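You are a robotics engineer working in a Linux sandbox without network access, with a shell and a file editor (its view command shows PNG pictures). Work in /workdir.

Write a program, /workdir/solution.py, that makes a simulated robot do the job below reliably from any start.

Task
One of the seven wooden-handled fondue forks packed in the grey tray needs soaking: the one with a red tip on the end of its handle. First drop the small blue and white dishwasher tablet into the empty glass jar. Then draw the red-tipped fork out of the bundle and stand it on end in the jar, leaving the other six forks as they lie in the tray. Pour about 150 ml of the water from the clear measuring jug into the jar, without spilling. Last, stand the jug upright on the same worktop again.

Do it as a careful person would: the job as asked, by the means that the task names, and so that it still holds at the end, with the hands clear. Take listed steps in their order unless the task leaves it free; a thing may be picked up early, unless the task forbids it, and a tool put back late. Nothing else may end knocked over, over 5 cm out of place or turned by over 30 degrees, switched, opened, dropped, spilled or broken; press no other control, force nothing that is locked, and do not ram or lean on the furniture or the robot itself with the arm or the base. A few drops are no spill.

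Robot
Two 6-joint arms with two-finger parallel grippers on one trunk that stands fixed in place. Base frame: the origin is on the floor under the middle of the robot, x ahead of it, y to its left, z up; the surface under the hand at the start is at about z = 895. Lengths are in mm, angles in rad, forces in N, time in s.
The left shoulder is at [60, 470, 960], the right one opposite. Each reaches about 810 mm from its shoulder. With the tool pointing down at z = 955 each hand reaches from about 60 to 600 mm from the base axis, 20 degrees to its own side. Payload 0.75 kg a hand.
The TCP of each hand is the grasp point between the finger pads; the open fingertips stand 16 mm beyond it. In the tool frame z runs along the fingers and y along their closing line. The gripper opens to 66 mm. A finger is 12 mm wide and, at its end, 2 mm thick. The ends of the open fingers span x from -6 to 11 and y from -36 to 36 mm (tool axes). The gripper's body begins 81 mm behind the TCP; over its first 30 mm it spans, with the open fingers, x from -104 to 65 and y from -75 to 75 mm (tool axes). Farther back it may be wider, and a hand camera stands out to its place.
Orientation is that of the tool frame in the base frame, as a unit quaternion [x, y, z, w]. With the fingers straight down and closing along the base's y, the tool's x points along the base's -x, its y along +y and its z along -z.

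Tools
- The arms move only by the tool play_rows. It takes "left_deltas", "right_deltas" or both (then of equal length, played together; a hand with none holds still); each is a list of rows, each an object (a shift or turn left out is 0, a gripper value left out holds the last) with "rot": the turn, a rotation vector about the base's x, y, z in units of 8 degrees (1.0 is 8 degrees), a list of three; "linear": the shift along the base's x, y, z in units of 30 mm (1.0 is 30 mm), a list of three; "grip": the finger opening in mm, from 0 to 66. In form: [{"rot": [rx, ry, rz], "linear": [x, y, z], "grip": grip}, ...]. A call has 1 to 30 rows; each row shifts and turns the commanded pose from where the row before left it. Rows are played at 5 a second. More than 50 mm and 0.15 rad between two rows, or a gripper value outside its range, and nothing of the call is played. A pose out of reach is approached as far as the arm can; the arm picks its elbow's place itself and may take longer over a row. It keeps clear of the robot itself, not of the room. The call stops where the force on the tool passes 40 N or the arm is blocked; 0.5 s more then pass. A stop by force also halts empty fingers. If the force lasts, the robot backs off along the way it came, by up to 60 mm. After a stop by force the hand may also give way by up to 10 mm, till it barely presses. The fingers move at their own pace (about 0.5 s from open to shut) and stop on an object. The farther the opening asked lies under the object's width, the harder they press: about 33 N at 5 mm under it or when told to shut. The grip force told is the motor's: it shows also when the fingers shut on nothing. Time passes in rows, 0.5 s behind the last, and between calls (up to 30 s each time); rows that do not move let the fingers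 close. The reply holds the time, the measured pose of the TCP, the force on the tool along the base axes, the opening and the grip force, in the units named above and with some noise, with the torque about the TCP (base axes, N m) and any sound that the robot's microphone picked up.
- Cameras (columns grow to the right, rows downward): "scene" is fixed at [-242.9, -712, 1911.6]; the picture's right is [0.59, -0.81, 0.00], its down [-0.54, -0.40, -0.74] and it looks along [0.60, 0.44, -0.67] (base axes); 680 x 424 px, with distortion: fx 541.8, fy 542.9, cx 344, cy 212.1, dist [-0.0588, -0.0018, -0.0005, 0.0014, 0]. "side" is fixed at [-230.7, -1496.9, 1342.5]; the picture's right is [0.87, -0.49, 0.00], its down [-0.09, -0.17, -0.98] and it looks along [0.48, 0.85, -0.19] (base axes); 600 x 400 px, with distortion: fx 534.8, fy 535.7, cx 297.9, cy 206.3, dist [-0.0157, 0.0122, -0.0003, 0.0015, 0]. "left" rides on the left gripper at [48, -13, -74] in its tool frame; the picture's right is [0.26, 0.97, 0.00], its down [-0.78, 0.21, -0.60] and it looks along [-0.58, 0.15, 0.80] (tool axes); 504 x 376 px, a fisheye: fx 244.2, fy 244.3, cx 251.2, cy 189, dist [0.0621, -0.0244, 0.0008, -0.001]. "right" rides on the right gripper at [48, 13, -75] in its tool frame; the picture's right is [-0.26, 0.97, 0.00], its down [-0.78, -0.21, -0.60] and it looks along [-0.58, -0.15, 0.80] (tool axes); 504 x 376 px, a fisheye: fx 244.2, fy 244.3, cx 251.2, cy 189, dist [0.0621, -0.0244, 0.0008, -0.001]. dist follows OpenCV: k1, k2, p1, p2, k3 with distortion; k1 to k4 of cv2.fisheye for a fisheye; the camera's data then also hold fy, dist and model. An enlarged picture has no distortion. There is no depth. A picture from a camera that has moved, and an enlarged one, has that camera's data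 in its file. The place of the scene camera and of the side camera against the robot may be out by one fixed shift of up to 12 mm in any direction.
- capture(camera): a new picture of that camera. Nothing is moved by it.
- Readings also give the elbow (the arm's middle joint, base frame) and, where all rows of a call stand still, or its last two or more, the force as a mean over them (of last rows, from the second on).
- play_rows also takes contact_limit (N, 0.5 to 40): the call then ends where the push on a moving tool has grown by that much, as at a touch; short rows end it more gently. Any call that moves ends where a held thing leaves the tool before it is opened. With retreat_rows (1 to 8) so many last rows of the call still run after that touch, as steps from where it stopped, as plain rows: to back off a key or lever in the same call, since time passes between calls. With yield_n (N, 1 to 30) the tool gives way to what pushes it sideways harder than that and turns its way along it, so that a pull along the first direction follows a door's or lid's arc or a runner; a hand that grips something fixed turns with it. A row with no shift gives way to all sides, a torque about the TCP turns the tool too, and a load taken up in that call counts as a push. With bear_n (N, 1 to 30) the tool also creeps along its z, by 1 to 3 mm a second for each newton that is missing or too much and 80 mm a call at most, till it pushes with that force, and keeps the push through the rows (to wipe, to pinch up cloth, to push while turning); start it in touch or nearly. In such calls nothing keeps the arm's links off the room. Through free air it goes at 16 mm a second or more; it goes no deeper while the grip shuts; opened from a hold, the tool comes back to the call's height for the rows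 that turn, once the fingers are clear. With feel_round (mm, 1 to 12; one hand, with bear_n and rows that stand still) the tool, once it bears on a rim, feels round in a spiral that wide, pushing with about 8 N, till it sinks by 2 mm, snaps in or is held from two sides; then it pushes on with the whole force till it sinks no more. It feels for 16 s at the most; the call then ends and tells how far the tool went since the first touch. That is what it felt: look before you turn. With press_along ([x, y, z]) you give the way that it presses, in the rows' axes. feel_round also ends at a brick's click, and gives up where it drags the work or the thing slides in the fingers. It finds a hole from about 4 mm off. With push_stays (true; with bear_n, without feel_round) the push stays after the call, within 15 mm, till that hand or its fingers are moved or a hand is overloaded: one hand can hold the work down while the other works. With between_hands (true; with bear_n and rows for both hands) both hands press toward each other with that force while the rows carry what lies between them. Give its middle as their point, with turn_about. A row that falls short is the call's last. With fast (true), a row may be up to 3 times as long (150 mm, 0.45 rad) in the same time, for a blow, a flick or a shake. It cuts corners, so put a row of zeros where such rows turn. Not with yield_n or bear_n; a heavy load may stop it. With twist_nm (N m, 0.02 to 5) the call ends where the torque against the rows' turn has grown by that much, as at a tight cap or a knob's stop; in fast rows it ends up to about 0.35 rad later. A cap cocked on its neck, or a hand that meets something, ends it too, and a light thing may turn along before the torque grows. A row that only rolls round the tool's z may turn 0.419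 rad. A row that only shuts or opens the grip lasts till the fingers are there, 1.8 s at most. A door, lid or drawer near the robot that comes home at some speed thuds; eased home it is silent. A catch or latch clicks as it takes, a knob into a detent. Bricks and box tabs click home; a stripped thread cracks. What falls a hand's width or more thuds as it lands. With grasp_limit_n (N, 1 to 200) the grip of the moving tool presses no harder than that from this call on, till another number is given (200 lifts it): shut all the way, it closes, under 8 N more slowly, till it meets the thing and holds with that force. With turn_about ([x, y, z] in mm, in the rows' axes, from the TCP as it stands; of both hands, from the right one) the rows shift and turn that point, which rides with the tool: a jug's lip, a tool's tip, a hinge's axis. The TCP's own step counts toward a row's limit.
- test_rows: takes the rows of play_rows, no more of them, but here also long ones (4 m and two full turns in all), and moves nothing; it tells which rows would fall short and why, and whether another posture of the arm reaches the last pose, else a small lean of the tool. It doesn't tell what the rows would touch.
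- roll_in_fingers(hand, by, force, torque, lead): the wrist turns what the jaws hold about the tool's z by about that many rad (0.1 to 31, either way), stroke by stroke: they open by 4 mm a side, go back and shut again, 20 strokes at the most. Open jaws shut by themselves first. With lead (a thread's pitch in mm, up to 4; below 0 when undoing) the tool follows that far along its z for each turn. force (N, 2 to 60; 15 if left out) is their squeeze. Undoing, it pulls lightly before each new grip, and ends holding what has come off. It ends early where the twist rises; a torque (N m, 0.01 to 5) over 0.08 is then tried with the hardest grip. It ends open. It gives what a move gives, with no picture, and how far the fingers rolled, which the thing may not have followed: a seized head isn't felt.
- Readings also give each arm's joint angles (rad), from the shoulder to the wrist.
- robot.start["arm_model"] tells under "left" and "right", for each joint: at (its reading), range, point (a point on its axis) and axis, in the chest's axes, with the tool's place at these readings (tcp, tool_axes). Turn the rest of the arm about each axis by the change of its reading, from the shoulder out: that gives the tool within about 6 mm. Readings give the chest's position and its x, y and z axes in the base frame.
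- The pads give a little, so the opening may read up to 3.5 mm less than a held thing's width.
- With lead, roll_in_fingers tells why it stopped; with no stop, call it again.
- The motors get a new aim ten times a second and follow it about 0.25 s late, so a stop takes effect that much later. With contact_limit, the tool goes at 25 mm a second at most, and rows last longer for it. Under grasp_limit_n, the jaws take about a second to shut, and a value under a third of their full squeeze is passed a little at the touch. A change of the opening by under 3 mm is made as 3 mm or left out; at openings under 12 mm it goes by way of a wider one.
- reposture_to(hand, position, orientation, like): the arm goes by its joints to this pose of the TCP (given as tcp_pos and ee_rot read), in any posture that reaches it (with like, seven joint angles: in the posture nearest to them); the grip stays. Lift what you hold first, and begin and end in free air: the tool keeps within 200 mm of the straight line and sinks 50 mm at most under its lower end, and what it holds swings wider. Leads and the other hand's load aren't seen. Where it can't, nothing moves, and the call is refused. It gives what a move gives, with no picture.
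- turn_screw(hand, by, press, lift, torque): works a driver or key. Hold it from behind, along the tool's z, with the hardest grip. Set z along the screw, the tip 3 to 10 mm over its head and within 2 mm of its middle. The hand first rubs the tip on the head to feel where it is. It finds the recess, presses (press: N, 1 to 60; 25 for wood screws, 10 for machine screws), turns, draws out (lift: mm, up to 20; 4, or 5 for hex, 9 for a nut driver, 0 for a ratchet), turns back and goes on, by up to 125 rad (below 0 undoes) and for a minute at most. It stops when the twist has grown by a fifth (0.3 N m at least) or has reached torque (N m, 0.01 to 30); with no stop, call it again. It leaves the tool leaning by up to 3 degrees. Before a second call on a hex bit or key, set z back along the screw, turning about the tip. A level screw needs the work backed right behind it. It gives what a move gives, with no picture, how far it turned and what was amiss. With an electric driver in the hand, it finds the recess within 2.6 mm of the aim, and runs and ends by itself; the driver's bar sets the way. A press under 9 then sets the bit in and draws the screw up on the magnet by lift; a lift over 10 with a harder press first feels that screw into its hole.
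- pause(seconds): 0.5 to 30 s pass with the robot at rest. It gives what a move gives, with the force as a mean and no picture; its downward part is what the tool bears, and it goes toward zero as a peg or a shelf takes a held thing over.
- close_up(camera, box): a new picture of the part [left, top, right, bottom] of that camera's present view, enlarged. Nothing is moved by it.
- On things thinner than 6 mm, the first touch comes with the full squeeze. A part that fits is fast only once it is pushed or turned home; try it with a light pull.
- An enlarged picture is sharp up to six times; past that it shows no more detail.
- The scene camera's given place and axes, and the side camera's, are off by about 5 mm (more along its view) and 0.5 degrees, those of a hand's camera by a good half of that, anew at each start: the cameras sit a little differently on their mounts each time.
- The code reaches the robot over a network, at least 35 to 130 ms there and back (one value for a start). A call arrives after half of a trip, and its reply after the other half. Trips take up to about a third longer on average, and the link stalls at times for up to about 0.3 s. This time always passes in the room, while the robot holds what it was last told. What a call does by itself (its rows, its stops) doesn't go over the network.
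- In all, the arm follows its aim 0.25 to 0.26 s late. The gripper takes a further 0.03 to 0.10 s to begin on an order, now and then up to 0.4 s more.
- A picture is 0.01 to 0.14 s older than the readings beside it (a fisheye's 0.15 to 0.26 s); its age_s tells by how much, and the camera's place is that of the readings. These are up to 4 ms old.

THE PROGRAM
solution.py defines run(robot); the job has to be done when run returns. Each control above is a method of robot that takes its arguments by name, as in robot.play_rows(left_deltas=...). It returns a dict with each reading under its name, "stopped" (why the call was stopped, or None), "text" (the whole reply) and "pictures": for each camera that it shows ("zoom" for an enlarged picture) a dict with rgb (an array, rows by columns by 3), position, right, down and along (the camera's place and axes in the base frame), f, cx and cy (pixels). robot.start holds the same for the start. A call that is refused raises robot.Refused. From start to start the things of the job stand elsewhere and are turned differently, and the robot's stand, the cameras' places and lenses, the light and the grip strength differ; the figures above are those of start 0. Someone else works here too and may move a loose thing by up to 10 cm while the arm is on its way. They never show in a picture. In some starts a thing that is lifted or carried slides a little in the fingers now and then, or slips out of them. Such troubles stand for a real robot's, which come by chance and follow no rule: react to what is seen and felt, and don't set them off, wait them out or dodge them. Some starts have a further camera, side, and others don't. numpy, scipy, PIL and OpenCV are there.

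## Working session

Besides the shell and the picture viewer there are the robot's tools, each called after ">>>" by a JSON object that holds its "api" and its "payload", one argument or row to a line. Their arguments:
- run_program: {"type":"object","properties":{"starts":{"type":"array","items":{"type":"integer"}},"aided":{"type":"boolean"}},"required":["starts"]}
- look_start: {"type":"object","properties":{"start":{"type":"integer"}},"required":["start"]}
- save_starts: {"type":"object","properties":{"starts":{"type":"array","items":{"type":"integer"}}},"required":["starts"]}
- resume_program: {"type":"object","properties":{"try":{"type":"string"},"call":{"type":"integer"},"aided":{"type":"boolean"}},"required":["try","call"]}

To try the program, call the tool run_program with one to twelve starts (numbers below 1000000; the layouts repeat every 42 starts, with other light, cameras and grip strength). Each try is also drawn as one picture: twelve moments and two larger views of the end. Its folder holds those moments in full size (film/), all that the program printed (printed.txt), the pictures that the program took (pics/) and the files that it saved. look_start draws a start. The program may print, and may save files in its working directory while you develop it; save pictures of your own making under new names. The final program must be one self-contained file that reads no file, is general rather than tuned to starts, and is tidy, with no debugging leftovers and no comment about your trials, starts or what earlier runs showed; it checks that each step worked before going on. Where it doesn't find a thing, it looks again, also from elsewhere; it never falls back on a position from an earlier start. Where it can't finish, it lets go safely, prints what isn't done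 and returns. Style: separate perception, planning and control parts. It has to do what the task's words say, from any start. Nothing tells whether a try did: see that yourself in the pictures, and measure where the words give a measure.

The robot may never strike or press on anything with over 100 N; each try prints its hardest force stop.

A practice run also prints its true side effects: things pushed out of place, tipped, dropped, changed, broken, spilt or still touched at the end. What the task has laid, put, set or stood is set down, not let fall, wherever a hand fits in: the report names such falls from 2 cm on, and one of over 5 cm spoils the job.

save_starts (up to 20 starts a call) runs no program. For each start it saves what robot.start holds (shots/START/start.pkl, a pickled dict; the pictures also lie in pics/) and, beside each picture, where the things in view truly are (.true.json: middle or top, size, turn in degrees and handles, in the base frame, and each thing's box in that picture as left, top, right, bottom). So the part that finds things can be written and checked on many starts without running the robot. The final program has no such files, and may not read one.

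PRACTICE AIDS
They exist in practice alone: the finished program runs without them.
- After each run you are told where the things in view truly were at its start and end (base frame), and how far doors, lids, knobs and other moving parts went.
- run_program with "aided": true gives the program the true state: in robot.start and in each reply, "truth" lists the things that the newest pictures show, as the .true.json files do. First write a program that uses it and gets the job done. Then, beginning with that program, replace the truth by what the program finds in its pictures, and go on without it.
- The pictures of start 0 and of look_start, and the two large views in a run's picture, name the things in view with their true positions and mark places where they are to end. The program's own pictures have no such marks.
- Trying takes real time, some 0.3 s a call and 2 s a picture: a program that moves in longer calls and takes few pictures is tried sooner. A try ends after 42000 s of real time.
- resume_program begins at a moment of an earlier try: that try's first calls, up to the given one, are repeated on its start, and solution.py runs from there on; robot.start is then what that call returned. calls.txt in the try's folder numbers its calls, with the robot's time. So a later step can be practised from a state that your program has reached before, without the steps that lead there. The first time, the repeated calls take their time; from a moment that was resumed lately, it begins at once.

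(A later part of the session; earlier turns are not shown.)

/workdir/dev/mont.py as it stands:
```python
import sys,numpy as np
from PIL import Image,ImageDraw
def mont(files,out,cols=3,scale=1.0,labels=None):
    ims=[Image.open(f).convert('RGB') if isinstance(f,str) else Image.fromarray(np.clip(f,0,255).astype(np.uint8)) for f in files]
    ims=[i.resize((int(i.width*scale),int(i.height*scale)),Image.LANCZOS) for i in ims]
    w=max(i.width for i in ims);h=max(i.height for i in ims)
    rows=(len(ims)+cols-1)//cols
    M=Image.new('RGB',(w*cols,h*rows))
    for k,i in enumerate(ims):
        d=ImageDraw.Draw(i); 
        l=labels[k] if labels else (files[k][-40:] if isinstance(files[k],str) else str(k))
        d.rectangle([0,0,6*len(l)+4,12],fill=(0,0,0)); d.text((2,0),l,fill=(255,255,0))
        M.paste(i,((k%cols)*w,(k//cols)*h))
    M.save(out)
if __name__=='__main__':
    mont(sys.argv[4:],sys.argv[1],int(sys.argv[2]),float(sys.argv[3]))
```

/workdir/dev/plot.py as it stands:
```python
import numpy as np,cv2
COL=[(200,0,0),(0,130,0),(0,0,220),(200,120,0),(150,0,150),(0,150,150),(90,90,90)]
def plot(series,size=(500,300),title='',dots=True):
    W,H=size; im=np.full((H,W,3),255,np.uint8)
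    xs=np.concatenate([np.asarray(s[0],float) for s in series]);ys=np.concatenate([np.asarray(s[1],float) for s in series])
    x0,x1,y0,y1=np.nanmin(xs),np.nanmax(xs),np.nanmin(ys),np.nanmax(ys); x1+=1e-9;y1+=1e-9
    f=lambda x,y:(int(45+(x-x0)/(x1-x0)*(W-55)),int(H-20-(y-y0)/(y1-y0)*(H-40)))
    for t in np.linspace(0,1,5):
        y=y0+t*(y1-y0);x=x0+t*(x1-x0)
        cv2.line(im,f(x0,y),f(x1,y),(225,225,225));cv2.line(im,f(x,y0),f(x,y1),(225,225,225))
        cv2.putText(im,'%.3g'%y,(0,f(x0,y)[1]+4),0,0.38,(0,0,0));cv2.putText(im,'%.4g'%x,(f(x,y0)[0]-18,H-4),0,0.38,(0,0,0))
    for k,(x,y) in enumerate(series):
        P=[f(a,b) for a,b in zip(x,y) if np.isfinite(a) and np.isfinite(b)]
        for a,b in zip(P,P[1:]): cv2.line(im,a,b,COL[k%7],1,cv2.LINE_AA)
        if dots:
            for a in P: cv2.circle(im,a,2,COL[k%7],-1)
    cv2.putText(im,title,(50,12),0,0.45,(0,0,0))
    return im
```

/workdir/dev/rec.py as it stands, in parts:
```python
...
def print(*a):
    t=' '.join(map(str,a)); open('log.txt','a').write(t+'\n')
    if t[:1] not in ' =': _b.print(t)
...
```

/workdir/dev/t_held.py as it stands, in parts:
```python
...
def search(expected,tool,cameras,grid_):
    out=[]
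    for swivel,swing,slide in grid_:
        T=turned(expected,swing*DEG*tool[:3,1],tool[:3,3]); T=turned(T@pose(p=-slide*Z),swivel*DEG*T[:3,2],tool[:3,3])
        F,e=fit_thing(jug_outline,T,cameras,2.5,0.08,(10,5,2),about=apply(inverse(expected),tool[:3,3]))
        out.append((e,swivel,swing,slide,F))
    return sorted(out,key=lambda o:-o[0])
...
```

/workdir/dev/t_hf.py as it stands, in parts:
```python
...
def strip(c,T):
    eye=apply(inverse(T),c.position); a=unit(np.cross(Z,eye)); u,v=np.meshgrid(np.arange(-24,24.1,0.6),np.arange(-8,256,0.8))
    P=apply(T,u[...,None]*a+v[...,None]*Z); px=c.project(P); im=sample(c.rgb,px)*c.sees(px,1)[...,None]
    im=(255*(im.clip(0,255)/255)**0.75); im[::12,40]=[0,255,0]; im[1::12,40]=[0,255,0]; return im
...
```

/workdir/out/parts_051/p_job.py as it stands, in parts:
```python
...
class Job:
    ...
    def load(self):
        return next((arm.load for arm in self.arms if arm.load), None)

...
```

```bash
cd /workdir && grep -h -B1 "opening \[" runs/04[0-9]*/log.txt runs/05[01]*/log.txt | grep -A1 "pour \|restage" | grep -v "^--" | paste - - | cut -c1-150 | head -120
```

```text
(no output)
```

```bash
cd /workdir && ls runs | tail -60 | tr '\n' ' '; echo; cat runs/051_start1218/log.txt | tail -40
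```

```text
039_start1064 039_start1066 039_start1067 039_start1069 039_start1070 039_start1152 040_start1071 040_start1072 040_start1073 040_start1074 040_start1075 040_start1153 041_start1076 041_start1077 041_start1078 041_start1079 041_start1080 041_start1081 042_start1082 042_start1083 042_start1084 042_start1085 042_start1159 042_start1163 043_start1159 044_start1159 045_start1159 046_start1159 047_start1086 047_start1087 047_start1088 047_start1089 047_start1090 047_start1166 048_start1090 049_start1091 049_start1093 049_start1111 049_start1174 049_start1194 049_start1201 050_start1135 050_start1220 050_start1225 050_start1236 050_start1241 050_start1257 051_start1218 051_start1221 051_start1222 051_start1223 051_start1224 051_start1226 052_start1227 052_start1228 052_start1229 052_start1230 052_start1231 052_start1233 053_start1233 
      tablet shares [0.96, 0.92, 0.92, 0.96, 1.0, 1.0]
      standing votes 3.98 rival 0 13
      levels [47.0, 46.0, 45.8, 46.5, 46.2, 45.8, 47.7]
   found [None, None, [395.0, 155.0], [578.0, -170.0]] -165 in jar True True water 212
== fill_jar [196]
   restage right [ -6.  46. 128.] [ 458. -380.] 180
      refind 1.19 [2.0, -1.0]
      refind 1.2 [2.1, -1.0]
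      opening [6.7, 4.6, 4.6]
      held 0.55 163 [ 57   5   2   8 -28 -17] tilt 29.6
      held 0.7 163 [-101    9    7    7   45    7] tilt 47.4
   put down [ 458. -380.] 0.5
      tablet shares [0.96, 0.92, 0.92, 0.96, 1.0]
      standing votes 2.99 rival 0 12
      levels [45.8, 46.0, 46.4]
   found [None, None, [395.0, 155.0], [468.0, -376.0]] 161 in jar True True water 211
== fill_jar [266]
   pour right [-88.  -8.  79.] 135 4.6
      refind 1.11 [0.8, 0.4]
      refind 1.28 [0.5, 0.3]
      opening [11.5, 11.5, 11.5]
      held 1.1 1 [ -3 -14   3  -3   2   1] tilt 7.7
      refind 1.13 [-1.4, -1.5]
      held 1.26 163 [ -1  -7 -21   3   1  -1] tilt 4.1
      held 1.09 1 [ 0  0  1 -1  0  0] tilt 28.8
      held 1.11 1 [-2  0  1  1  0  1] tilt 50.8
      refind 1.14 [-0.2, -0.9]
      held 1.08 1 [-1 -1  2  0  0 -3] tilt 59.2
   water 211 ready 59.0 [330]
   read tilt 80.7 of 81.0 lip [ 6.4 -9.6 16.5]
      bands [[0.024, 31.5]]
   in the jar 145
      held 1.22 1 [ 7  7  3  3 -5  4] tilt 5.3
      held 0.94 163 [-4  6 -4  3  2 -3] tilt 4.3
   put down [ 638. -170.] 3.1
      tablet shares [0.71, 0.71, 0.75, 0.38, 0.62]
      standing votes 2.99 rival 0 12
      levels [18.7, 16.3, 16.3, 18.1, 16.0, 18.7, 18.3]
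   found [None, None, [395.0, 155.0], [636.0, -164.0]] 84 in jar True True water 69
Done: the tablet and the fork are in the jar, with about 142 ml of water.
```

```bash
cd /workdir && python3 - <<'E'
import glob,re
for f in sorted(glob.glob('runs/0[45]*/log.txt')):
    L=open(f).read().split('\n'); cur=None
    for l in L:
        if l.startswith('=='):
            if cur: print(cur)
            cur=None
        if l.startswith('   pour ') or l.startswith('   restage'):
            cur=f.split('/')[1][:3]+'_'+f.split('/')[1][9:]+' '+re.sub(r'\s+',' ',l.strip())[:44].ljust(44)
        elif cur and 'opening' in l: cur+=' '+l.strip()[8:]
        elif cur and l.strip().startswith('held'):
            m=re.search(r'held (\S+) (\d+) (\[.*\]) tilt (\S+)',l)
            if m: cur+=' | %s t%s'%(m[1],m[4]) + ((' '+re.sub(r'\s+',' ',m[3])) if cur.count('|')<2 and 'pour' in cur or 'restage' in cur else '')
        elif cur and l.startswith('While'): cur+=' !! '+l[24:70]
    if cur: print(cur)
E
```

```text
040_1071 restage right [ -6. 46. 128.] [ 489. -209.]  [6.1, 4.3, 4.3] | 0.67 t3.6 [-13 -11 5 -7 2 -17]
040_1071 pour right [-87. -8. 76.] 105                [11.5, 11.5, 11.5] | 1.25 t9.0 [-5 -7 -3 0 3 0] | 1.33 t1.3 [-2 4 -4 0 1 1] | 1.49 t29.6 | 1.45 t51.0 | 1.42 t60.5 | 1.35 t1.0
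040_1072 pour right [-87. 8. 78.] 330                 [7.4, 7.0, 7.8] | 0.95 t10.7 [ 2 -2 -3 -11 -3 7] !!  the right arm finds no free way.
040_1072 pour right [-87. 8. 78.] 330                 [7.8, 7.7, 7.7] | 1.12 t4.5 [ 3 1 0 0 -1 0] | 1.34 t4.4 [-6 -4 -4 -4 2 1] | 1.25 t29.7 | 1.25 t51.1 | 1.15 t58.5 | 1.33 t0.4
040_1073 restage right [-31. 34. 128.] [ 596. -238.]  [6.1, 6.1, 6.1] | 1.14 t2.4 [ 6 -1 3 -2 -3 3]
040_1073 pour right [-87. 8. 79.] 30                  [7.5, 7.1, 7.1] | 1.24 t6.4 [-1 -3 0 0 1 -1] | 1.59 t0.5 [0 2 4 0 0 0] | 1.63 t29.4 | 1.47 t49.7 | 1.47 t57.9 | 1.51 t1.1
040_1074 pour left [-86. 7. 76.] 255                  [8.1, 8.1, 8.1] | 1.09 t6.3 [-3 -1 0 -1 1 1] | 1.41 t2.9 [-2 -5 -6 -3 1 -2] | 1.24 t30.1 | 1.19 t48.7 | 1.18 t57.0 | 1.38 t2.2
040_1153 restage right [ 14. -44. 128.] [490. -86.] - [5.2, 4.4, 4.4] | 1.42 t2.4 [-9 9 5 6 4 3]
040_1153 pour left [-86. 8. 78.] 285                  [8.1, 8.1, 8.1] | 1.27 t7.3 [-4 -3 -1 -1 2 -3] | 1.49 t2.9 [ 1 2 -1 1 0 2] | 1.3 t29.3 | 1.27 t48.4 | 1.22 t57.4 | 1.39 t2.0
041_1076 pour right [-87. 8. 76.] 330                 [11.5, 11.5, 11.5] | 0.99 t8.8 [-6 1 -6 -1 4 -5] | 1.36 t3.4 [ 0 2 2 -3 -2 6] | 1.34 t29.5 | 1.33 t49.8 | 1.3 t58.4 | 1.4 t1.0
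041_1077 restage right [-86. 7. 76.] [491. -46.] 0    [8.3, 8.1, 8.1] | 1.17 t5.2 [ 0 0 -2 0 0 0]
041_1077 pour left [-86. -7. 76.] 45                  [8.1, 7.8, 7.8] | 1.07 t5.1 [ 0 2 2 0 0 -1] | 1.22 t4.6 [-5 6 -1 3 3 0] | 1.3 t29.5 | 1.22 t50.1 | 1.28 t57.7 | 1.26 t1.0 !!  the right arm cannot set out.
041_1078 restage right [ 31. 34. 128.] [489. -74.] -1 [5.5, 5.2, 5.2] | 1.06 t1.1 [-8 -4 5 -3 5 -2]
041_1078 pour left [-87. 8. 78.] 285                  [7.8, 7.8, 7.8] | 1.2 t7.2 [-4 -2 -1 -1 2 0] | 1.25 t0.8 [2 4 4 0 0 1] | 1.24 t29.5 | 1.1 t46.4 | 1.17 t55.4 | 1.14 t2.1
041_1080 pour right [-86. 8. 79.] 345                 [7.6, 7.2, 7.2] | 1.28 t4.2 [ 0 -3 2 0 0 -1] | 1.41 t1.4 [-5 -3 -2 -2 1 0] | 1.4 t30.0 | 1.3 t51.8 | 1.2 t59.5 | 1.44 t0.3
041_1081 restage right [-87. 8. 79.] [325. 122.] -40  [7.5, 7.0, 7.0] | 1.19 t3.6 [ 1 -4 4 -1 -2 -1]
041_1081 pour left [-86. 8. 79.] 300                  [8.6, 8.4, 8.4] | 1.21 t6.4 [-2 -3 0 -2 1 -1] | 1.35 t3.4 [ 7 11 9 3 -1 1] | 1.17 t29.7 | 1.12 t50.4 | 1.11 t59.0 | 1.35 t2.6
042_1082 restage right [-25. -39. 128.] [ 455. -249.] [7.8, 7.8, 6.0] | 1.19 t10.6 [-20 15 4 7 7 6] !!  the right arm was stopped in row 6 (right han
042_1083 restage right [-86. -7. 76.] [341. 180.] 100 [8.3, 8.3, 8.0] | 1.36 t8.0 [-5 7 -4 4 2 2]
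042_1083 pour left [-86. -7. 76.] 45 5.5              [8.3, 8.0, 8.0] | 1.14 t6.4 [-4 2 -2 1 1 4] | 1.2 t3.4 [-3 -1 1 1 2 -3] | 1.16 t29.5 | 1.17 t52.1 | 1.19 t57.7 | 1.23 t1.2
042_1084 restage right [ -6. 46. 128.] [ 489. -121.]  [5.1, 4.3, 4.3] | 0.79 t3.0 [ -8 -11 4 -7 1 -7]
042_1084 pour right [-88. -8. 79.] 105 5.8            [8.6, 8.2, 8.2] | 1.26 t4.9 [-2 -9 2 0 -1 -3] | 1.19 t1.4 [-2 2 -8 1 1 0] | 1.18 t30.5 | 1.16 t50.2 | 1.19 t58.7 | 1.24 t2.4
042_1085 restage right [-86. -8. 78.] [327. 217.] 120 [8.1, 7.9, 7.9] | 1.17 t5.8 [-2 3 0 0 1 2]
042_1085 pour left [-87. -8. 76.] 45 5.4              [11.0, 10.6, 10.6] | 1.21 t9.9 [-8 -4 -5 -1 4 2] | 1.42 t0.6 [-1 -3 2 0 0 -1] | 1.32 t29.2 | 1.18 t51.7 | 1.11 t59.8 | 1.46 t0.8
042_1159 restage right [-15. 44. 126.] [ 524. -327.]  [3.4, 3.4, 3.4] | 1.11 t2.8 [ 13 -13 4 -7 -2 7]
042_1159 pour right [-86. 8. 78.] 300 3.9             [8.3, 8.2, 8.2] | 1.08 t7.7 [-1 0 -3 -2 2 1] | 1.22 t1.3 [ 0 0 0 0 -1 -3] | 1.2 t28.8 | 1.15 t50.1 | 1.19 t58.0 | 1.24 t0.5
042_1163 restage left [-85. -7. 77.] [579. 40.] 20    [7.8, 7.8, 7.8] | 1.15 t4.9 [-1 3 4 0 0 1]
042_1163 pour left [-86. -7. 76.] 15 4.7              [8.2, 8.2, 8.2] | 1.04 t4.9 [0 1 2 0 0 1] | 1.22 t4.1 [-3 -1 -2 -2 1 -1] | 1.2 t33.5 | 1.22 t49.9 | 1.21 t58.4 | 1.44 t0.7
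047_1086 restage right [-86. -7. 76.] [501. 22.] 60   [8.4, 8.0, 8.0] | 1.28 t6.1 [-3 2 -3 1 1 1]
047_1086 pour left [-87. -8. 76.] 0 5.0               [11.2, 11.2, 11.2] | 1.21 t10.1 [-6 -4 -3 -1 4 0] | 1.3 t0.8 [-3 1 1 2 1 1] | 1.4 t28.9 | 1.29 t50.7 | 1.27 t58.7 | 1.4 t0.2
047_1087 restage right [-88. 8. 79.] [388. 187.] -20  [8.3, 8.0, 8.0] | 1.15 t6.7 [-2 3 0 0 1 1]
047_1087 pour left [-86. 8. 79.] 285 5.8              [8.0, 7.8, 7.8] | 1.4 t5.7 [-1 -2 2 0 0 0] | 1.38 t1.5 [ 0 0 -3 -2 0 1] | 1.25 t29.4 | 1.18 t51.6 | 1.18 t58.1 | 1.38 t2.7
047_1088 restage right [-87. -8. 78.] [393. 5.] 60    [8.3, 8.3, 8.3] | 1.28 t6.8 [-3 0 0 -1 1 0]
047_1088 pour left [-87. -8. 78.] 0 5.8               [7.4, 7.6, 7.6] | 1.21 t7.5 [-4 1 7 0 2 -1] | 1.28 t2.7 [-2 0 2 -1 1 0] | 1.38 t29.5 | 1.32 t48.1 | 1.25 t56.2 | 1.3 t2.4
047_1089 pour right [-87. 8. 76.] 330 6.0             [10.9, 10.6, 10.6] | 1.25 t8.5 [-5 4 -4 0 4 -2] | 1.47 t0.7 [-3 3 1 0 0 2] | 1.41 t29.6 | 1.37 t50.4 | 1.41 t58.8 | 1.47 t0.5
047_1090 restage right [-87. -8. 79.] [322. 194.] 120 [7.8, 7.6, 7.6] | 1.32 t4.9 [-2 0 2 0 0 1]
047_1090 pour left [-87. -8. 76.] 45 5.2              [10.2, 8.8, 8.8] | 1.18 t7.4 [-5 -3 0 1 2 0] | 0.65 t18.8 [-23 14 -16 -16 11 29] !!  the jug does not lie in the fingers as it sho
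047_1166 restage right [-25. -39. 128.] [ 486. -249.] [7.5, 7.2, 7.2] | 1.39 t3.4 [-3 6 4 3 1 0]
047_1166 pour right [-88. 8. 79.] 0 5.0               [8.5, 8.1, 8.1] | 1.24 t6.3 [-3 0 3 0 1 0] | 1.41 t2.2 [ 1 7 -3 2 0 3] | 1.39 t31.1 | 1.29 t48.3 | 1.33 t56.7 | 1.38 t0.9
049_1091 restage right [-88. -8. 78.] [330. 123.] 100 [11.6, 11.6, 11.6] | 1.04 t8.7 [ -6 -14 -1 -1 3 -12] | 1.24 t0.4 [ 1 1 -8 0 0 5]
049_1091 pour left [-87. -8. 76.] 45 5.4              [9.4, 9.0, 8.4] | 1.12 t20.0 [ -8 5 -14 19 5 -16] | 1.27 t1.6 [ 1 -3 4 0 0 1] | 1.34 t0.8 !!  the jug does not lie in the fingers as it sho | 1.02 t2.0
049_1091 restage right [-86. 7. 76.] [515. -29.] 0    [8.2, 8.2, 8.4] | 0.9 t10.4 [ -3 -8 -12 -7 3 1] | 1.17 t4.5 [-4 -2 0 -4 2 4]
049_1091 pour left [-87. -8. 78.] 15 5.4              [7.6, 7.2, 7.4] | 0.88 t4.3 [ 4 -2 -2 0 -1 1] | 1.23 t2.2 [-8 5 3 1 3 -1] | 1.29 t29.2 | 1.2 t51.6 | 1.33 t59.5 | 1.26 t1.5 | 0.83 t4.6
049_1093 restage right [-25. -39. 128.] [ 477. -447.] [7.9, 6.0, 5.8] | 1.28 t8.1 [-17 11 2 5 5 8] | 1.21 t1.4 [-2 4 -1 2 0 1]
049_1111 restage right [ 14. -44. 128.] [490. -56.] - [5.1, 4.4, 4.4] | 1.33 t1.7 [-8 9 2 5 3 2] | 1.35 t0.6 [0 0 3 0 0 0]
049_1111 pour left [-87. 8. 76.] 255 5.4              [11.5, 11.5, 11.5] | 1.12 t9.8 [-6 6 -3 -1 4 0] | 1.16 t1.3 [ 0 1 -7 0 0 1] | 1.14 t28.6 | 1.15 t52.4 | 1.12 t58.9 | 1.16 t1.9 | 1.18 t1.2
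049_1174 restage right [-88. -8. 78.] [ 381. -345.] 1 [11.4, 11.4, 11.4] | 1.03 t8.7 [ -7 -17 3 -1 3 -12] | 1.22 t4.4 [ 0 -5 -8 -4 0 7]
049_1174 pour right [-88. 8. 78.] 330 5.6             !!  the jug has been moved.
049_1174 pour right [-87. 8. 78.] 330 5.0             [7.2, 7.2, 6.8] | 0.96 t3.9 [ 2 -1 0 0 -1 0] | 1.38 t4.9 [-4 -4 -1 -4 2 3] | 1.28 t29.4 | 1.26 t50.1 | 1.23 t58.5 | 1.37 t0.6 | 1.29 t1.7
049_1194 restage right [-86. 8. 79.] [395. 82.] -40   [8.1, 7.9, 7.9] | 1.29 t6.4 [-1 -2 0 0 1 -1] | 1.35 t0.5 [ 0 0 -1 0 0 0]
049_1194 pour left [-86. 8. 78.] 285 5.8              [8.1, 8.0, 8.0] | 1.26 t7.0 [-4 -3 -1 -1 2 -1] | 1.19 t1.8 [ 3 5 2 0 -1 0] | 1.16 t29.6 | 1.09 t49.9 | 1.21 t1.4 !!  the jar has been moved. | 1.32 t3.2
049_1194 pour left [-86. 8. 79.] 285 5.5              [8.0, 7.9, 7.9] | 1.3 t6.9 [-3 -3 0 -1 1 -2] | 1.15 t2.2 [ 3 5 2 0 -1 1] | 1.18 t30.9 | 1.03 t49.1 | 1.16 t0.9 !!  the jar has been moved. | 1.36 t1.6
049_1194 pour left [-87. 8. 78.] 285 5.2              [8.2, 8.0, 8.0] | 1.2 t7.2 [-4 -3 -1 0 2 -1] | 1.23 t1.9 [ 3 6 0 1 -1 -1] | 1.13 t29.6 | 1.06 t49.8 | 1.13 t2.7 !!  the jar has been moved. | 1.26 t1.5
049_1194 pour left [-86. 7. 76.] 270 4.9              [8.3, 8.2, 8.2] | 1.2 t6.8 [-4 -3 -1 -1 2 -1] | 1.1 t1.4 [ 0 3 -1 -1 1 1] | 1.08 t28.5 | 1.05 t50.5 | 1.11 t1.7 !!  the jar has been moved. | 1.2 t1.2
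049_1194 pour left [-87. 8. 79.] 285 4.5              [8.0, 7.9, 7.9] | 1.3 t6.2 [-3 -4 0 -1 1 -1] | 1.08 t2.6 [ 3 7 3 1 -1 14] | 1.08 t29.5 | 1.02 t49.7 | 1.11 t2.6 !!  the jar has been moved. | 1.29 t2.1
049_1194 pour left [-88. 8. 78.] 270 4.3              [11.5, 11.4, 11.4] | 0.99 t4.6 [-5 12 6 0 -1 9] | 0.99 t3.0 [-1 3 -6 -1 3 2] | 1.02 t28.4 | 0.95 t49.0 | 1.16 t3.6 !!  the jar has been moved. | 1.11 t2.6
049_1194 pour left [-88. 8. 79.] 270 4.0              [8.4, 8.1, 8.1] | 1.29 t4.6 [-2 3 2 -1 0 2] | 1.11 t2.3 [-1 7 0 1 1 2] | 1.14 t28.6 | 1.1 t50.4 | 0.99 t58.0 | 1.08 t3.6 | 1.34 t2.2
049_1201 pour right [-86. -7. 76.] 75 3.3             [8.6, 8.2, 8.2] | 1.02 t4.2 [ 1 1 2 0 -1 2] | 1.11 t4.5 [-8 4 -5 3 5 0] | 1.24 t28.7 | 1.32 t49.6 | 1.21 t59.8 | 1.19 t3.2 | 1.1 t2.9
050_1135 restage right [-25. -39. 128.] [ 567. -327.] [7.7, 7.1, 7.1] | 1.12 t3.1 [-3 6 3 3 0 1] | 1.35 t2.3 [-4 1 1 0 2 2]
050_1135 pour right [-87. 8. 78.] 330 5.7             [7.8, 7.6, 7.6] | 0.98 t5.4 [ 4 7 -1 4 -1 -1] | 1.32 t4.5 [-7 -9 1 -3 3 1] | 1.25 t29.9 | 1.15 t51.0 | 1.15 t58.6 | 1.38 t0.5 | 1.32 t1.1
050_1220 restage right [ -6. 46. 128.] [ 518. -199.]  !!  the right arm was stopped in row 6 (right han
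050_1220 restage right [ 31. -34. 128.] [ 487. -243.] [5.4, 5.4, 5.4] | 0.84 t1.6 [-6 4 1 2 2 2] | 1.1 t0.8 [1 0 4 0 0 0]
050_1220 pour right [-87. -8. 78.] 105 5.7            [8.2, 8.2, 8.2] | 1.26 t5.9 [-2 -1 1 0 0 0] | 1.47 t1.0 [-3 3 -5 0 1 1] | 1.33 t30.5 | 1.48 t50.1 | 1.38 t58.0 | 1.54 t1.6 | 1.09 t0.3
050_1225 restage right [ 14. 44. 128.] [384. -8.] -80 [5.2, 4.4, 4.4] | 1.07 t2.3 [-8 -6 2 -4 4 -2] | 1.17 t1.1 [ 0 -1 4 -1 0 1]
050_1225 pour left [-87. 8. 79.] 285 6.0              [8.1, 8.1, 8.1] | 1.24 t7.2 [-5 -6 1 -2 2 -1] | 1.08 t3.6 [ 7 7 0 1 -2 14] | 1.21 t29.3 | 1.08 t50.5 | 1.09 t56.8 | 1.18 t0.7 | 1.21 t2.8
050_1236 restage right [-86. 8. 79.] [395. 82.] -40   [8.2, 8.0, 8.0] | 1.09 t7.2 [-2 0 0 0 2 -1] | 1.38 t1.1 [-1 0 1 0 -1 0]
050_1236 pour left [-86. 8. 78.] 285 5.8              [8.2, 8.2, 8.2] | 1.38 t7.6 [-4 -1 -3 0 2 -1] | 1.34 t0.6 [ 0 1 -4 -1 0 1] | 1.18 t28.6 | 1.19 t48.6 | 1.08 t55.8 | 1.36 t1.0 | 1.46 t2.0
050_1241 restage right [-84. 7. 76.] [ 567. -239.] 0  [8.9, 8.7, 8.7] | 1.29 t8.5 [-4 -3 -3 -3 3 0] | 1.37 t1.4 [-1 -4 -1 -2 0 -1]
050_1241 pour right [-87. 8. 76.] 345 6.0             [11.2, 11.4, 11.4] | 1.11 t9.5 [-5 4 -4 0 4 -2] | 1.43 t0.9 [-5 3 2 -1 0 3] | 1.53 t29.1 | 1.43 t50.1 | 1.45 t58.9 | 1.45 t1.3 | 1.34 t0.5
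050_1257 pour right [-87. 8. 76.] 330 6.0             [11.0, 11.0, 11.0] | 1.06 t9.2 [-4 5 -3 0 4 -2] | 1.31 t1.6 [-4 2 4 0 1 1] | 1.42 t28.8 | 1.36 t49.7 | 1.39 t58.2 | 1.32 t0.7 | 1.21 t0.3
051_1218 restage right [ -6. 46. 128.] [ 458. -380.]  [6.7, 4.6, 4.6] | 0.55 t29.6 [ 57 5 2 8 -28 -17] | 0.7 t47.4 [-101 9 7 7 45 7]
051_1218 pour right [-88. -8. 79.] 135 4.6            [11.5, 11.5, 11.5] | 1.1 t7.7 [ -3 -14 3 -3 2 1] | 1.26 t4.1 [ -1 -7 -21 3 1 -1] | 1.09 t28.8 | 1.11 t50.8 | 1.08 t59.2 | 1.22 t5.3 | 0.94 t4.3
051_1221 restage right [-87. 8. 76.] [ 335. -320.] -1 [11.4, 11.2, 11.4] | 0.87 t13.6 [-1 19 -3 12 0 1] | 0.9 t4.3 [-2 -4 1 -4 1 1]
051_1221 pour right [-88. -8. 78.] 120 4.2            [11.4, 11.4, 11.4] | 1.1 t8.2 [ -8 -11 -3 1 3 -1] | 1.16 t1.5 [ 2 -7 -1 -2 0 -3] | 1.24 t29.5 | 1.25 t49.1 | 1.21 t58.3 | 1.2 t0.8 | 1.27 t1.2
051_1222 restage left [ 31. 34. 128.] [359. 252.] 100 [5.6, 5.6, 5.6] | 1.09 t1.7 [-9 -4 -1 -3 5 -3] | 1.12 t0.9 [2 0 7 0 0 0]
051_1222 pour left [-86. -7. 76.] 45 5.8              [8.0, 8.0, 8.0] | 1.21 t4.8 [ 0 6 2 2 -1 2] | 1.29 t1.4 [ 0 -1 1 1 1 0] | 1.25 t29.3 | 1.11 t51.5 | 1.1 t60.7 | 1.4 t1.2 | 1.34 t1.8
051_1223 pour right [-87. 8. 78.] 0 6.0               [7.8, 7.5, 7.5] | 0.87 t5.6 [3 4 1 2 0 1] | 1.27 t2.4 [-6 -4 1 -2 1 -1] | 1.44 t28.9 | 1.36 t52.1 | 1.33 t59.4 | 1.22 t2.1 | 1.01 t1.6
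051_1224 pour right [-87. 8. 76.] 330 5.6             [11.3, 11.5, 11.5] | 0.7 t27.9 [ -1 20 -4 27 1 -11] | 1.22 t4.7 [-7 8 -7 0 5 0] | 1.28 t29.9 | 1.18 t51.4 | 1.16 t60.0 | 1.36 t0.9 | 1.23 t0.4
051_1226 pour left [-88. -8. 78.] 30 5.0              [11.5, 11.5, 11.5] | 1.01 t8.2 [-3 -7 0 1 3 -1] | 1.32 t3.4 [-5 -7 -5 -2 2 -3] | 1.3 t29.2 | 1.19 t48.1 | 1.11 t55.4 | 1.31 t2.2 | 1.29 t0.8
```

```bash
cd /workdir && cat dev/env.py; cat exp/e10.py | head -60; cat exp/e13.py | head -60; cat runs/024*/printed.txt | head -40;  cat runs/028*/printed.txt | head -60
```

```text
import sys,glob,pickle,json,os
import numpy as np
np.set_printoptions(suppress=True,linewidth=160,precision=2)
sys.path.insert(0,'/workdir/dev')
for _f in sorted(glob.glob('/workdir/parts/*.py')): exec(compile(open(_f).read(),_f,'exec'))
from mont import mont
from plot import plot
def start_of(s): return pickle.load(open(f'/workdir/shots/{s}/start.pkl','rb'))
_st=start_of(0)
KIN={h:Kinematics(_st['arm_model'][h],np.array(_st['chest position'],float)) for h in('left','right')}
def load_rec(run):
    log=pickle.load(open(f'/workdir/runs/{run}/rec.pkl','rb'))
    for n,k,r in log:
        for p in r.get('pictures',{}).values(): p['rgb']=cv2.imdecode(p['rgb'],1)
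    return log
def cam_of(d):
    c=Camera.__new__(Camera); c.screens=NO_BALLS; c.__dict__.update(d); c.rgb=c.rgb.astype(np.float32); return c
def views(run): return [cam_of(d) for d in pickle.load(open(f'/workdir/runs/{run}/views.pkl','rb'))]
SURVEYS=[42,85,129,176,227,273,317,361,409,459]
def layout(s):
    th={}
    for k in (s%42,s%42+42,s%42+84):
      for f in glob.glob(f'/workdir/shots/{k}/pics/*.true.json'):
        for t in json.load(open(f))['things']:
            if t['name']=='right worktop' or 'centre' in t: th.setdefault(t['name'],[]).append(t)
    L={}; g=lambda n:th[n][0]
    t=g('dishwasher tablet'); L['tablet']=np.r_[t['centre'][:2],t['yaw']*DEG]
    L['jar']=np.array(g('empty jar')['centre'][:2])
    t=g('measuring jug'); L['jug']=np.r_[np.array(t['centre'][:2])+23.5*heading(t['yaw']*DEG)[:2],t['yaw']*DEG]
    L['fork']=np.array(g('fondue fork')['centre'][:2]); L['tray']=L['fork']-[0,3]
    w=g('right worktop')['top']; L['x0']=w[0]-200; L['dy']=w[1]+250
    return L
class Replay:
    """Plays a recorded try back to the code, offline."""
    class Refused(Exception): pass
    class End(BaseException): pass
    def __init__(s,run): s.log=load_rec(run); s.start=s.log[0][2]; s.i=0
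    def __getattr__(s,n):
        def f(**k):
            s.i+=1
            if s.i>=len(s.log): raise Replay.End()
            e=s.log[s.i]; assert e[0]==n,(s.i,e[0],n); s.last=e[2]; return e[2]
        return f
class FakeArm:
    held=NO_BALLS; burdened=False
    def __init__(s,h):
        s.side=h; s.kinematics=KIN[h]; s.mount=inverse(pose(Rotation.from_quat(_st[h+'_ee_rot']).as_matrix(),_st[h+'_tcp_pos']))@Camera(_st['pictures'][h]).T
        s.q=Eyes.posture(s,*Eyes.PARK)
def fake_scene(s):
    L=layout(s); front,cov=pickle.load(open('/workdir/runs/018_start459/room.pkl','rb')); c=map_cells(10); R=layout(459)
    cov=cov&~((c[...,0]<front+330)&(c[...,1]<R['dy']+320))&(np.linalg.norm(c-R['jug'][:2]-[30,-10],axis=-1)>85)
    cov=ndimage.shift(cov,[round((L['x0']-280)/10),round((L['dy']+100)/10)],order=0,mode='nearest')
    cov|=(np.abs(c-L['tray'])<[83,128]).all(-1)
    way=np.array([0,-np.cos(7*DEG),-np.sin(7*DEG)])
    return Scene([FakeArm('right'),FakeArm('left')],L['x0'],cov,standing(*L['tablet']+[0,0,np.pi/2],7),pose(tool_axes(way,Z),np.r_[L['fork'],917]-123*way),standing(*L['jar']),standing(*L['jug']))
def spy(run,*fns):
    for s in pickle.load(open(f'/workdir/runs/{run}/spy.pkl','rb')):
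        if not fns or s['fn'] in fns:
            s['cams']=[cam_of(dict(d,rgb=cv2.imdecode(d['rgb'],1))) for d in s['cams']]; yield s
def lines(c,sets):
    im=np.ascontiguousarray(c.rgb.clip(0,255).astype(np.uint8))
    for shape,T,col in sets:
        P=apply(T,shape(apply(inverse(T),c.position))); v=c.shows(P.mean(1))
        for a,b in c.project(P[v]): cv2.line(im,tuple(np.round(a*16).astype(int)),tuple(np.round((a+(b-a)*0.5)*16).astype(int)),col,1,cv2.LINE_AA,4)
    return im
def scene_from(cams,dropped=True):
    import io,contextlib
    j=Job.__new__(Job); j.arms=[FakeArm('right'),FakeArm('left')]; j.tablet_dropped=dropped; j.scene=None; j.stood=None; j.levels=[]; j.water=None
    with contextlib.redirect_stdout(io.StringIO()): j.take_in(cams)
    return j.scene
def all_looks(*pats):
    """(name, start, cameras) of recorded look-overs."""
    for p in pats or ('018','032','033','034'):
        for d in sorted(glob.glob(f'/workdir/runs/{p}*')):
            run=d.split('/')[-1]; s=int(run.split('start')[1])
            if os.path.exists(d+'/views.pkl'): yield run,s,views(run)
            elif os.path.exists(d+'/spy.pkl'):
                for x in spy(run,'find_vessels'): yield run+':%d'%x['i'],s,x['cams']


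def run(robot):
    job=Job(robot); job.look_over(); sc=job.scene
    arm,g0,direction=plan_pour(sc,find_pourers(sc),1.0); print('grasp',g0[:3,3].round(),g0[:3,2].round(2))
    for extra in (-12,-6,0,6,12):
        g=backed(g0,-extra); J=sc.jug
        t=[t for t in robot.capture(camera='scene')['truth'] if t['name']=='measuring jug'][0]
        print('extra',extra,'err',(J[:2,3]-t['centre'][:2]+23.5*heading(t['yaw']*DEG)[:2]).round(1),round(yaw_of(J)/DEG-t['yaw'],1))
        job.travel(arm,backed(J@g,65),30,grip=30); job.eyes.from_hand(arm,apply(J,[-30,0,70]),100)
        arm.creep(J@g,(J@g)[:3,2],12,2); job.eyes.from_hand(arm,apply(J,[-70,0,80]),60)
        try:
            job.pick_up(Load(arm,g,30,J,JUG_BALLS),2.6,14)
            job.eyes.from_hand(arm,apply(arm.pose@inverse(g),[-70,0,80]),60,trim=False)
            arm.wait(10); print('   later',arm.opening,'[%d]'%len(robot.log)); job.eyes.from_above(apply(arm.pose@inverse(g),[-20,0,70]),110)
            job.put_down()
        except Trouble as e: print(e); job.recover()
        job.look_over(); sc=job.scene

def run(robot):
    job=Job(robot); job.look_over(); sc=job.scene
    k=0 if robot.start['pictures']['scene']['rgb'] is None else 0
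    x=sc.jug[0,3]; y=sc.jug[1,3]
    if y>-100: C=[(58,30,d) for d in (3,9,15,22)]+[(92,30,d) for d in (-3,3,9)]      # layout 9
    elif x<565: C=[(75,30,d) for d in (-3,3,9,15,22)]+[(75,10,9),(75,40,9)]       # layout 30
    else: C=[(92,20,d) for d in (-3,3,9,15,22)]+[(70,20,6),(70,20,16)]   # layout 26
    for b,p,d in C:
        J=sc.jug
        o=best([(taking_merits(sc,a,J[None],g[None],30)[0,0],a,g) for a in sc.arms for g in [handle_grasp(s*b*DEG,p*DEG,80,d) for s in(-1,1)]])
        if o is None: print(b,p,d,'no'); continue
        arm,g=o; G=J@g; job.park(sc.other(arm))
        job.travel(arm,withdrawn(G,65),30,grip=30)
        jar=sc.jar; s2=copy.copy(sc); s2.jar=J; s2.jug=jar
        q=plan_post(s2,arm,np.array([G,shifted(G,30*Z)]),NO_BALLS,apply(J,JUG_HANDLE),None)
        w=sc.other(arm); job.travel(w,q,66)
        def look(T):
            cams=job.eyes.from_hand(w,apply(T,[-20,0,70]),105)[-1:]+job.eyes.from_above(apply(T,[-20,0,70]),110)
            return fit_thing(jug_outline,T,cams,3,0.1,(10,5,2),about=g[:3,3])
        arm.settle(withdrawn(G,30),3); arm.creep(G,unit(G[:3,2]*[1,1,0]),10,2)
        T,e=look(J); job.eyes.from_hand(arm,apply(J,[-70,0,80]),60)
        H=inverse(arm.pose)@T; bar=H[:3,3]+H[:3,:3]@[-87,0,80]; t=(3.5-bar[0])/H[0,2]
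        out='b%d p%d d%d [%d] e%.2f depth %.1f side %.1f h %.0f |'%(b,p,d,len(robot.log),e,9-(bar+t*H[:3,2])[2],bar[1],80+t)
        job.load=Load(arm,g,30,J,JUG_BALLS); arm.grip(0,200); out+=' %.1f/%.0fN'%(arm.opening,robot.last[arm.side+'_grip_force']); arm.burdened=True
        arm.straight(shifted(arm.pose,34*Z),30); H0=H
        for F in (200,22,17,13,10):
            arm.grip(0,F); arm.wait(1.5); T,e=look(arm.pose@H); H=inverse(arm.pose)@T
            r=Rotation.from_matrix(H[:3,:3]@H0[:3,:3].T).as_rotvec()/DEG
            out+=' %.1f:%s'%(arm.opening,','.join('%.0f'%v for v in r))+('?' if e<0.9 else '')
            if np.linalg.norm(r)>13: break
        arm.creep(G,-Z,7,8); job.let_go(30); arm.grip(30)
        arm.settle(G,3,3); arm.straight(withdrawn(G,30),40); arm.settle(withdrawn(G,65),8)
        cams=job.eyes.from_hand(w,apply(J,[-20,0,70]),105)[-1:]+job.eyes.from_above(apply(J,[-20,0,70]),110)
        T=with_handle(vessel_fits(jug_body_outline,[J[:2,3]],cams)[0][1],cams)
        print(out,'| moved',(difference(T,J)[[0,1,5]]*[1,1,57]).round()); sc.jug=T
      tablet shares [0.0, 0.0, 0.0, 0.0, 0.0, 0.46, 0.0, 0.0, 0.0]
      standing votes 0.0 14
      levels [52.7, 50.5]
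   found [[294.0, 118.0], [319.0, 29.0], [477.0, 43.0], [485.0, -141.0]] -81 in jar False False water 251
grasp [-86.   6.  92.] [ 0.13  0.93 -0.34]
extra -12 err [  8.1 -47.1] -0.1
      opening 11.5
      opening 11.5
   later 11.5 [49]
   put down [467. -55.] 0.9
      tablet shares [0.0, 0.0, 1.0, 0.0, 0.0, 1.0, 0.0, 0.0, 0.0]
      standing votes 0.0 14
      levels [52.4, 50.4]
   found [[296.0, 116.0], [319.0, 30.0], [477.0, 43.0], [485.0, -140.0]] -82 in jar False False water 250
extra -6 err [  7.3 -47.7] 0.2
      opening 8.5
      opening 8.5
   later 8.6 [120]
   put down [473. -54.] 4.7
      tablet shares [0.0, 0.0, 1.0, 0.0, 0.0, 1.0, 0.0, 0.0, 0.0]
      standing votes 0.0 14
      levels [52.0]
   found [[295.0, 117.0], [319.0, 30.0], [477.0, 43.0], [445.0, -125.0]] -36 in jar False False water 253
extra 0 err [ 39.2 -29.5] -0.4
      opening 8.1
      opening 8.1
   later 8.3 [190]
   put down [402. -50.] 1.0
      tablet shares [0.0, 0.0, 1.0, 0.0, 0.0, 1.0, 0.0, 0.0, 0.0]
      standing votes 0.0 14
      levels [52.1, 49.9, 51.9]
   found [[295.0, 117.0], [316.0, 30.0], [477.0, 43.0], [445.0, -120.0]] -55 in jar False False water 253
extra 6 err [ 27.6 -40.4] 0.6
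      opening 7.9
      opening 7.9
   later 7.7 [259]
   put down [406. -43.] 0.8
      tablet shares [0.0, 0.0, 0.33, 0.29, 0.0, 0.0, 1.0, 0.0, 0.0, 0.0]
      standing votes 0.0 14
      levels [52.5, 50.7, 52.5]
      tablet shares [0.04, 0.0, 0.08, 0.04, 0.04, 0.0, 0.04, 0.0, 0.0, 0.0]
      standing votes 0.0 14
      levels [51.9, 52.0, 52.0, 52.0]
   found [[341.0, 52.0], [370.0, -138.0], [438.0, 45.0], [584.0, -219.0]] 13 in jar False False water 253
b92 p20 d-3 [43] e1.54 depth -3.1 side -0.5 h 79 | 11.9/29N 11.3:-2,0,4 11.3:-2,0,4 11.5:-2,1,4 12.6:-3,0,8 14.6:-6,-0,15 | moved [-1.  0.  0.]
b92 p20 d3 [105] e1.55 depth 3.4 side -1.5 h 80 | 11.7/29N 11.5:-2,-0,6 11.5:-2,-0,6 11.9:-4,-2,8 13.0:-5,-3,12 | moved [-1. -0.  0.]
b92 p20 d9 [168] e1.56 depth 9.5 side -0.9 h 79 | 9.4/29N 9.2:-3,1,5 9.0:-3,1,5 9.2:-3,0,5 9.4:-3,0,5 10.1:-4,0,7 | moved [-2. -0.  1.]
b92 p20 d15 [232] e1.54 depth 15.6 side -0.7 h 80 | 8.3/29N 8.1:-2,-0,6 8.1:-1,-1,6 8.3:-1,-1,6 8.5:-1,-1,6 8.5:-2,-1,6 | moved [-2. -1. -0.]
b92 p20 d22 [295] e1.47 depth 19.8 side -0.2 h 77 | 6.8/29N 6.7:-3,-2,4 6.7:-3,-2,4 6.8:-4,-3,5 7.0:-4,-3,5 7.0:-4,-3,5 | moved [-2. -3. -1.]
70 20 6 no
70 20 16 no
      tablet shares [0.0, 0.0, 0.0, 1.0, 0.0, 0.0, 0.0]
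      standing votes 0.0 12
      levels [50.0, 50.0, 49.7, 49.9, 49.1]
   found [[307.0, 63.0], [320.0, -3.0], [410.0, 122.0], [550.0, -226.0]] 6 in jar False False water 242
b75 p30 d-3 [40] e1.40 depth -3.1 side 0.9 h 79 | 11.8/33N 11.3:-3,-1,5 11.6:-2,-1,5 11.7:4,6,9 12.1:3,6,10 14.7:-2,9,15 | moved [  2. -12.  -7.]
b75 p30 d3 [111] e1.42 depth 2.0 side 0.1 h 78 | 11.8/33N 11.4:-6,4,5 11.7:-8,0,12 | moved [ 0. -6. -2.]
b75 p30 d9 [158] e1.43 depth 9.4 side 0.5 h 80 | 10.8/33N 8.7:-5,2,5 8.9:-5,2,6 9.0:-5,3,6 9.1:-4,3,6 9.3:-2,5,8 | moved [ -2. -11.  -4.]
b75 p30 d15 [221] e1.44 depth 14.3 side 1.3 h 79 | 8.6/32N 8.2:-3,2,6 8.5:-2,3,7 8.6:-2,3,7 8.7:-2,3,8 8.9:-2,4,8 | moved [-1. -6. -4.]
b75 p30 d22 [287] e1.44 depth 22.1 side -0.5 h 81 | 7.3/33N 7.0:-2,1,7 7.2:-2,2,8 7.4:-3,2,8 7.5:-3,2,9 7.6:-2,2,9 | moved [-1. -5. -3.]
b75 p10 d9 [354] e1.48 depth 10.7 side -0.4 h 80 | 9.3/33N 8.5:-1,-1,6 8.8:-1,-0,7 8.9:-0,-0,7 9.0:6,4,8 9.3:5,4,9 | moved [ -5. -15.  -9.]
Traceback (most recent call last):
  File "solution.py", line 2198, in run
    try: _run(r)
         ~~~~^^^
  File "solution.py", line 2135, in run
    job.travel(arm,withdrawn(G,65),30,grip=30)
    ~~~~~~~~~~^^^^^^^^^^^^^^^^^^^^^^^^^^^^^^^^
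  File "solution.py", line 1766, in travel
    arm.follow(need(path, f"the {arm.side} arm finds no free way"), grip=grip)
               ~~~~^^^^^^^^^^^^^^^^^^^^^^^^^^^^^^^^^^^^^^^^^^^^^^^
  File "solution.py", line 1746, in need
    raise Trouble(trouble)
<run_path>.Trouble: the right arm finds no free way
      tablet shares [0.0, 0.0, 0.0, 0.58, 0.0, 0.0]
      standing votes 0.0 14
      levels [51.2, 51.2, 51.2, 51.3, 50.3, 50.6, 49.8]
   found [[281.0, 211.0], [321.0, 156.0], [392.0, 239.0], [534.0, -45.0]] -23 in jar False False water 249
b58 p30 d3 [43] e1.42 depth 4.3 side -0.8 h 78 | 11.5/24N 11.5:0,9,-7 11.5:-0,14,-7 | moved [ 4. 14.  9.]
b58 p30 d9 [87] e1.26 depth 10.4 side 0.2 h 78 | 10.0/24N 9.2:3,6,-5 9.2:3,7,-5 9.2:-7,14,-9 | moved [ 1. 26. 15.]
58 30 15 no
58 30 22 no
b92 p30 d-3 [138] e1.40 depth -3.8 side 0.8 h 77 | 12.0/24N 11.5:-4,0,4 11.5:-3,0,4 11.8:-4,0,4 11.8:-4,0,4 14.5:-5,1,11 | moved [  -2.   -1. -155.]
92 30 3 no
92 30 9 no
```

```bash
cd /workdir && cat > dev/t_grips.py <<'E'
exec(open('/workdir/dev/env.py').read())
import pickle,glob,re
from mont import mont
out=[]
for f in sorted(glob.glob('runs/0[45]*/rec.pkl')):
    run_=f.split('/')[1]
    if run_[:3] in('043','044','045','046','048'): continue
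    log=pickle.load(open(f,'rb'))
    for i,(n,k,r) in enumerate(log):
        for h in('left','right'):
            rows=k.get(h+'_deltas')
            if rows and len(rows)==2 and rows[0].get('grip')==0 and i+4<len(log):
                before=log[i-1][2][h+'_grip_width']
                if not 27<before<33: continue
                R=Rotation.from_quat(r[h+'_ee_rot']).as_matrix()
                if R[2,2]<-0.72: continue
                pic=next((e[2]['pictures'][h] for e in log[i:i+6] if e[0]=='capture' and h in e[2].get('pictures',{})),None)
                pre=next((e[2]['pictures'][h] for e in log[i::-1] if e[0]=='capture' and h in e[2].get('pictures',{})),None)
                if pic is None: continue
                out.append((run_,i,h,r[h+'_grip_width'],log[i+2][2][h+'_grip_width'],np.degrees(np.arcsin(-R[2,2])),pic['rgb'],pre['rgb']))
pickle.dump(out,open('out/grips.pkl','wb'))
for o in out: print(o[:5],round(o[5]))
E
export OMP_NUM_THREADS=1; python3 dev/t_grips.py | wc -l
python3 - <<'E'
import sys,cv2,pickle; sys.path.insert(0,'/workdir/dev')
from mont import mont
G=pickle.load(open('/workdir/out/grips.pkl','rb'))
a=[g for g in G if g[3]>10 and g[2]=='right'][:6]; b=[g for g in G if g[3]<9 and g[2]=='right'][-6:]
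S=a+b
mont([cv2.resize(cv2.imdecode(g[6],1)[40:300,120:400],(420,390)) for g in S],'/workdir/out/m.png',3,1,['%s %d %.1f p%d'%(g[0],g[1],g[3],g[5]) for g in S])
E
```

```text
0Traceback (most recent call last):
  File "/workdir/dev/t_grips.py", line 13, in <module>
    before=log[i-1][2][h+'_grip_width']
           ~~~~~~~~~~~^^^^^^^^^^^^^^^^^
KeyError: 'right_grip_width'
Traceback (most recent call last):
  File "<stdin>", line 3, in <module>
FileNotFoundError: [Errno 2] No such file or directory: '/workdir/out/grips.pkl'
```

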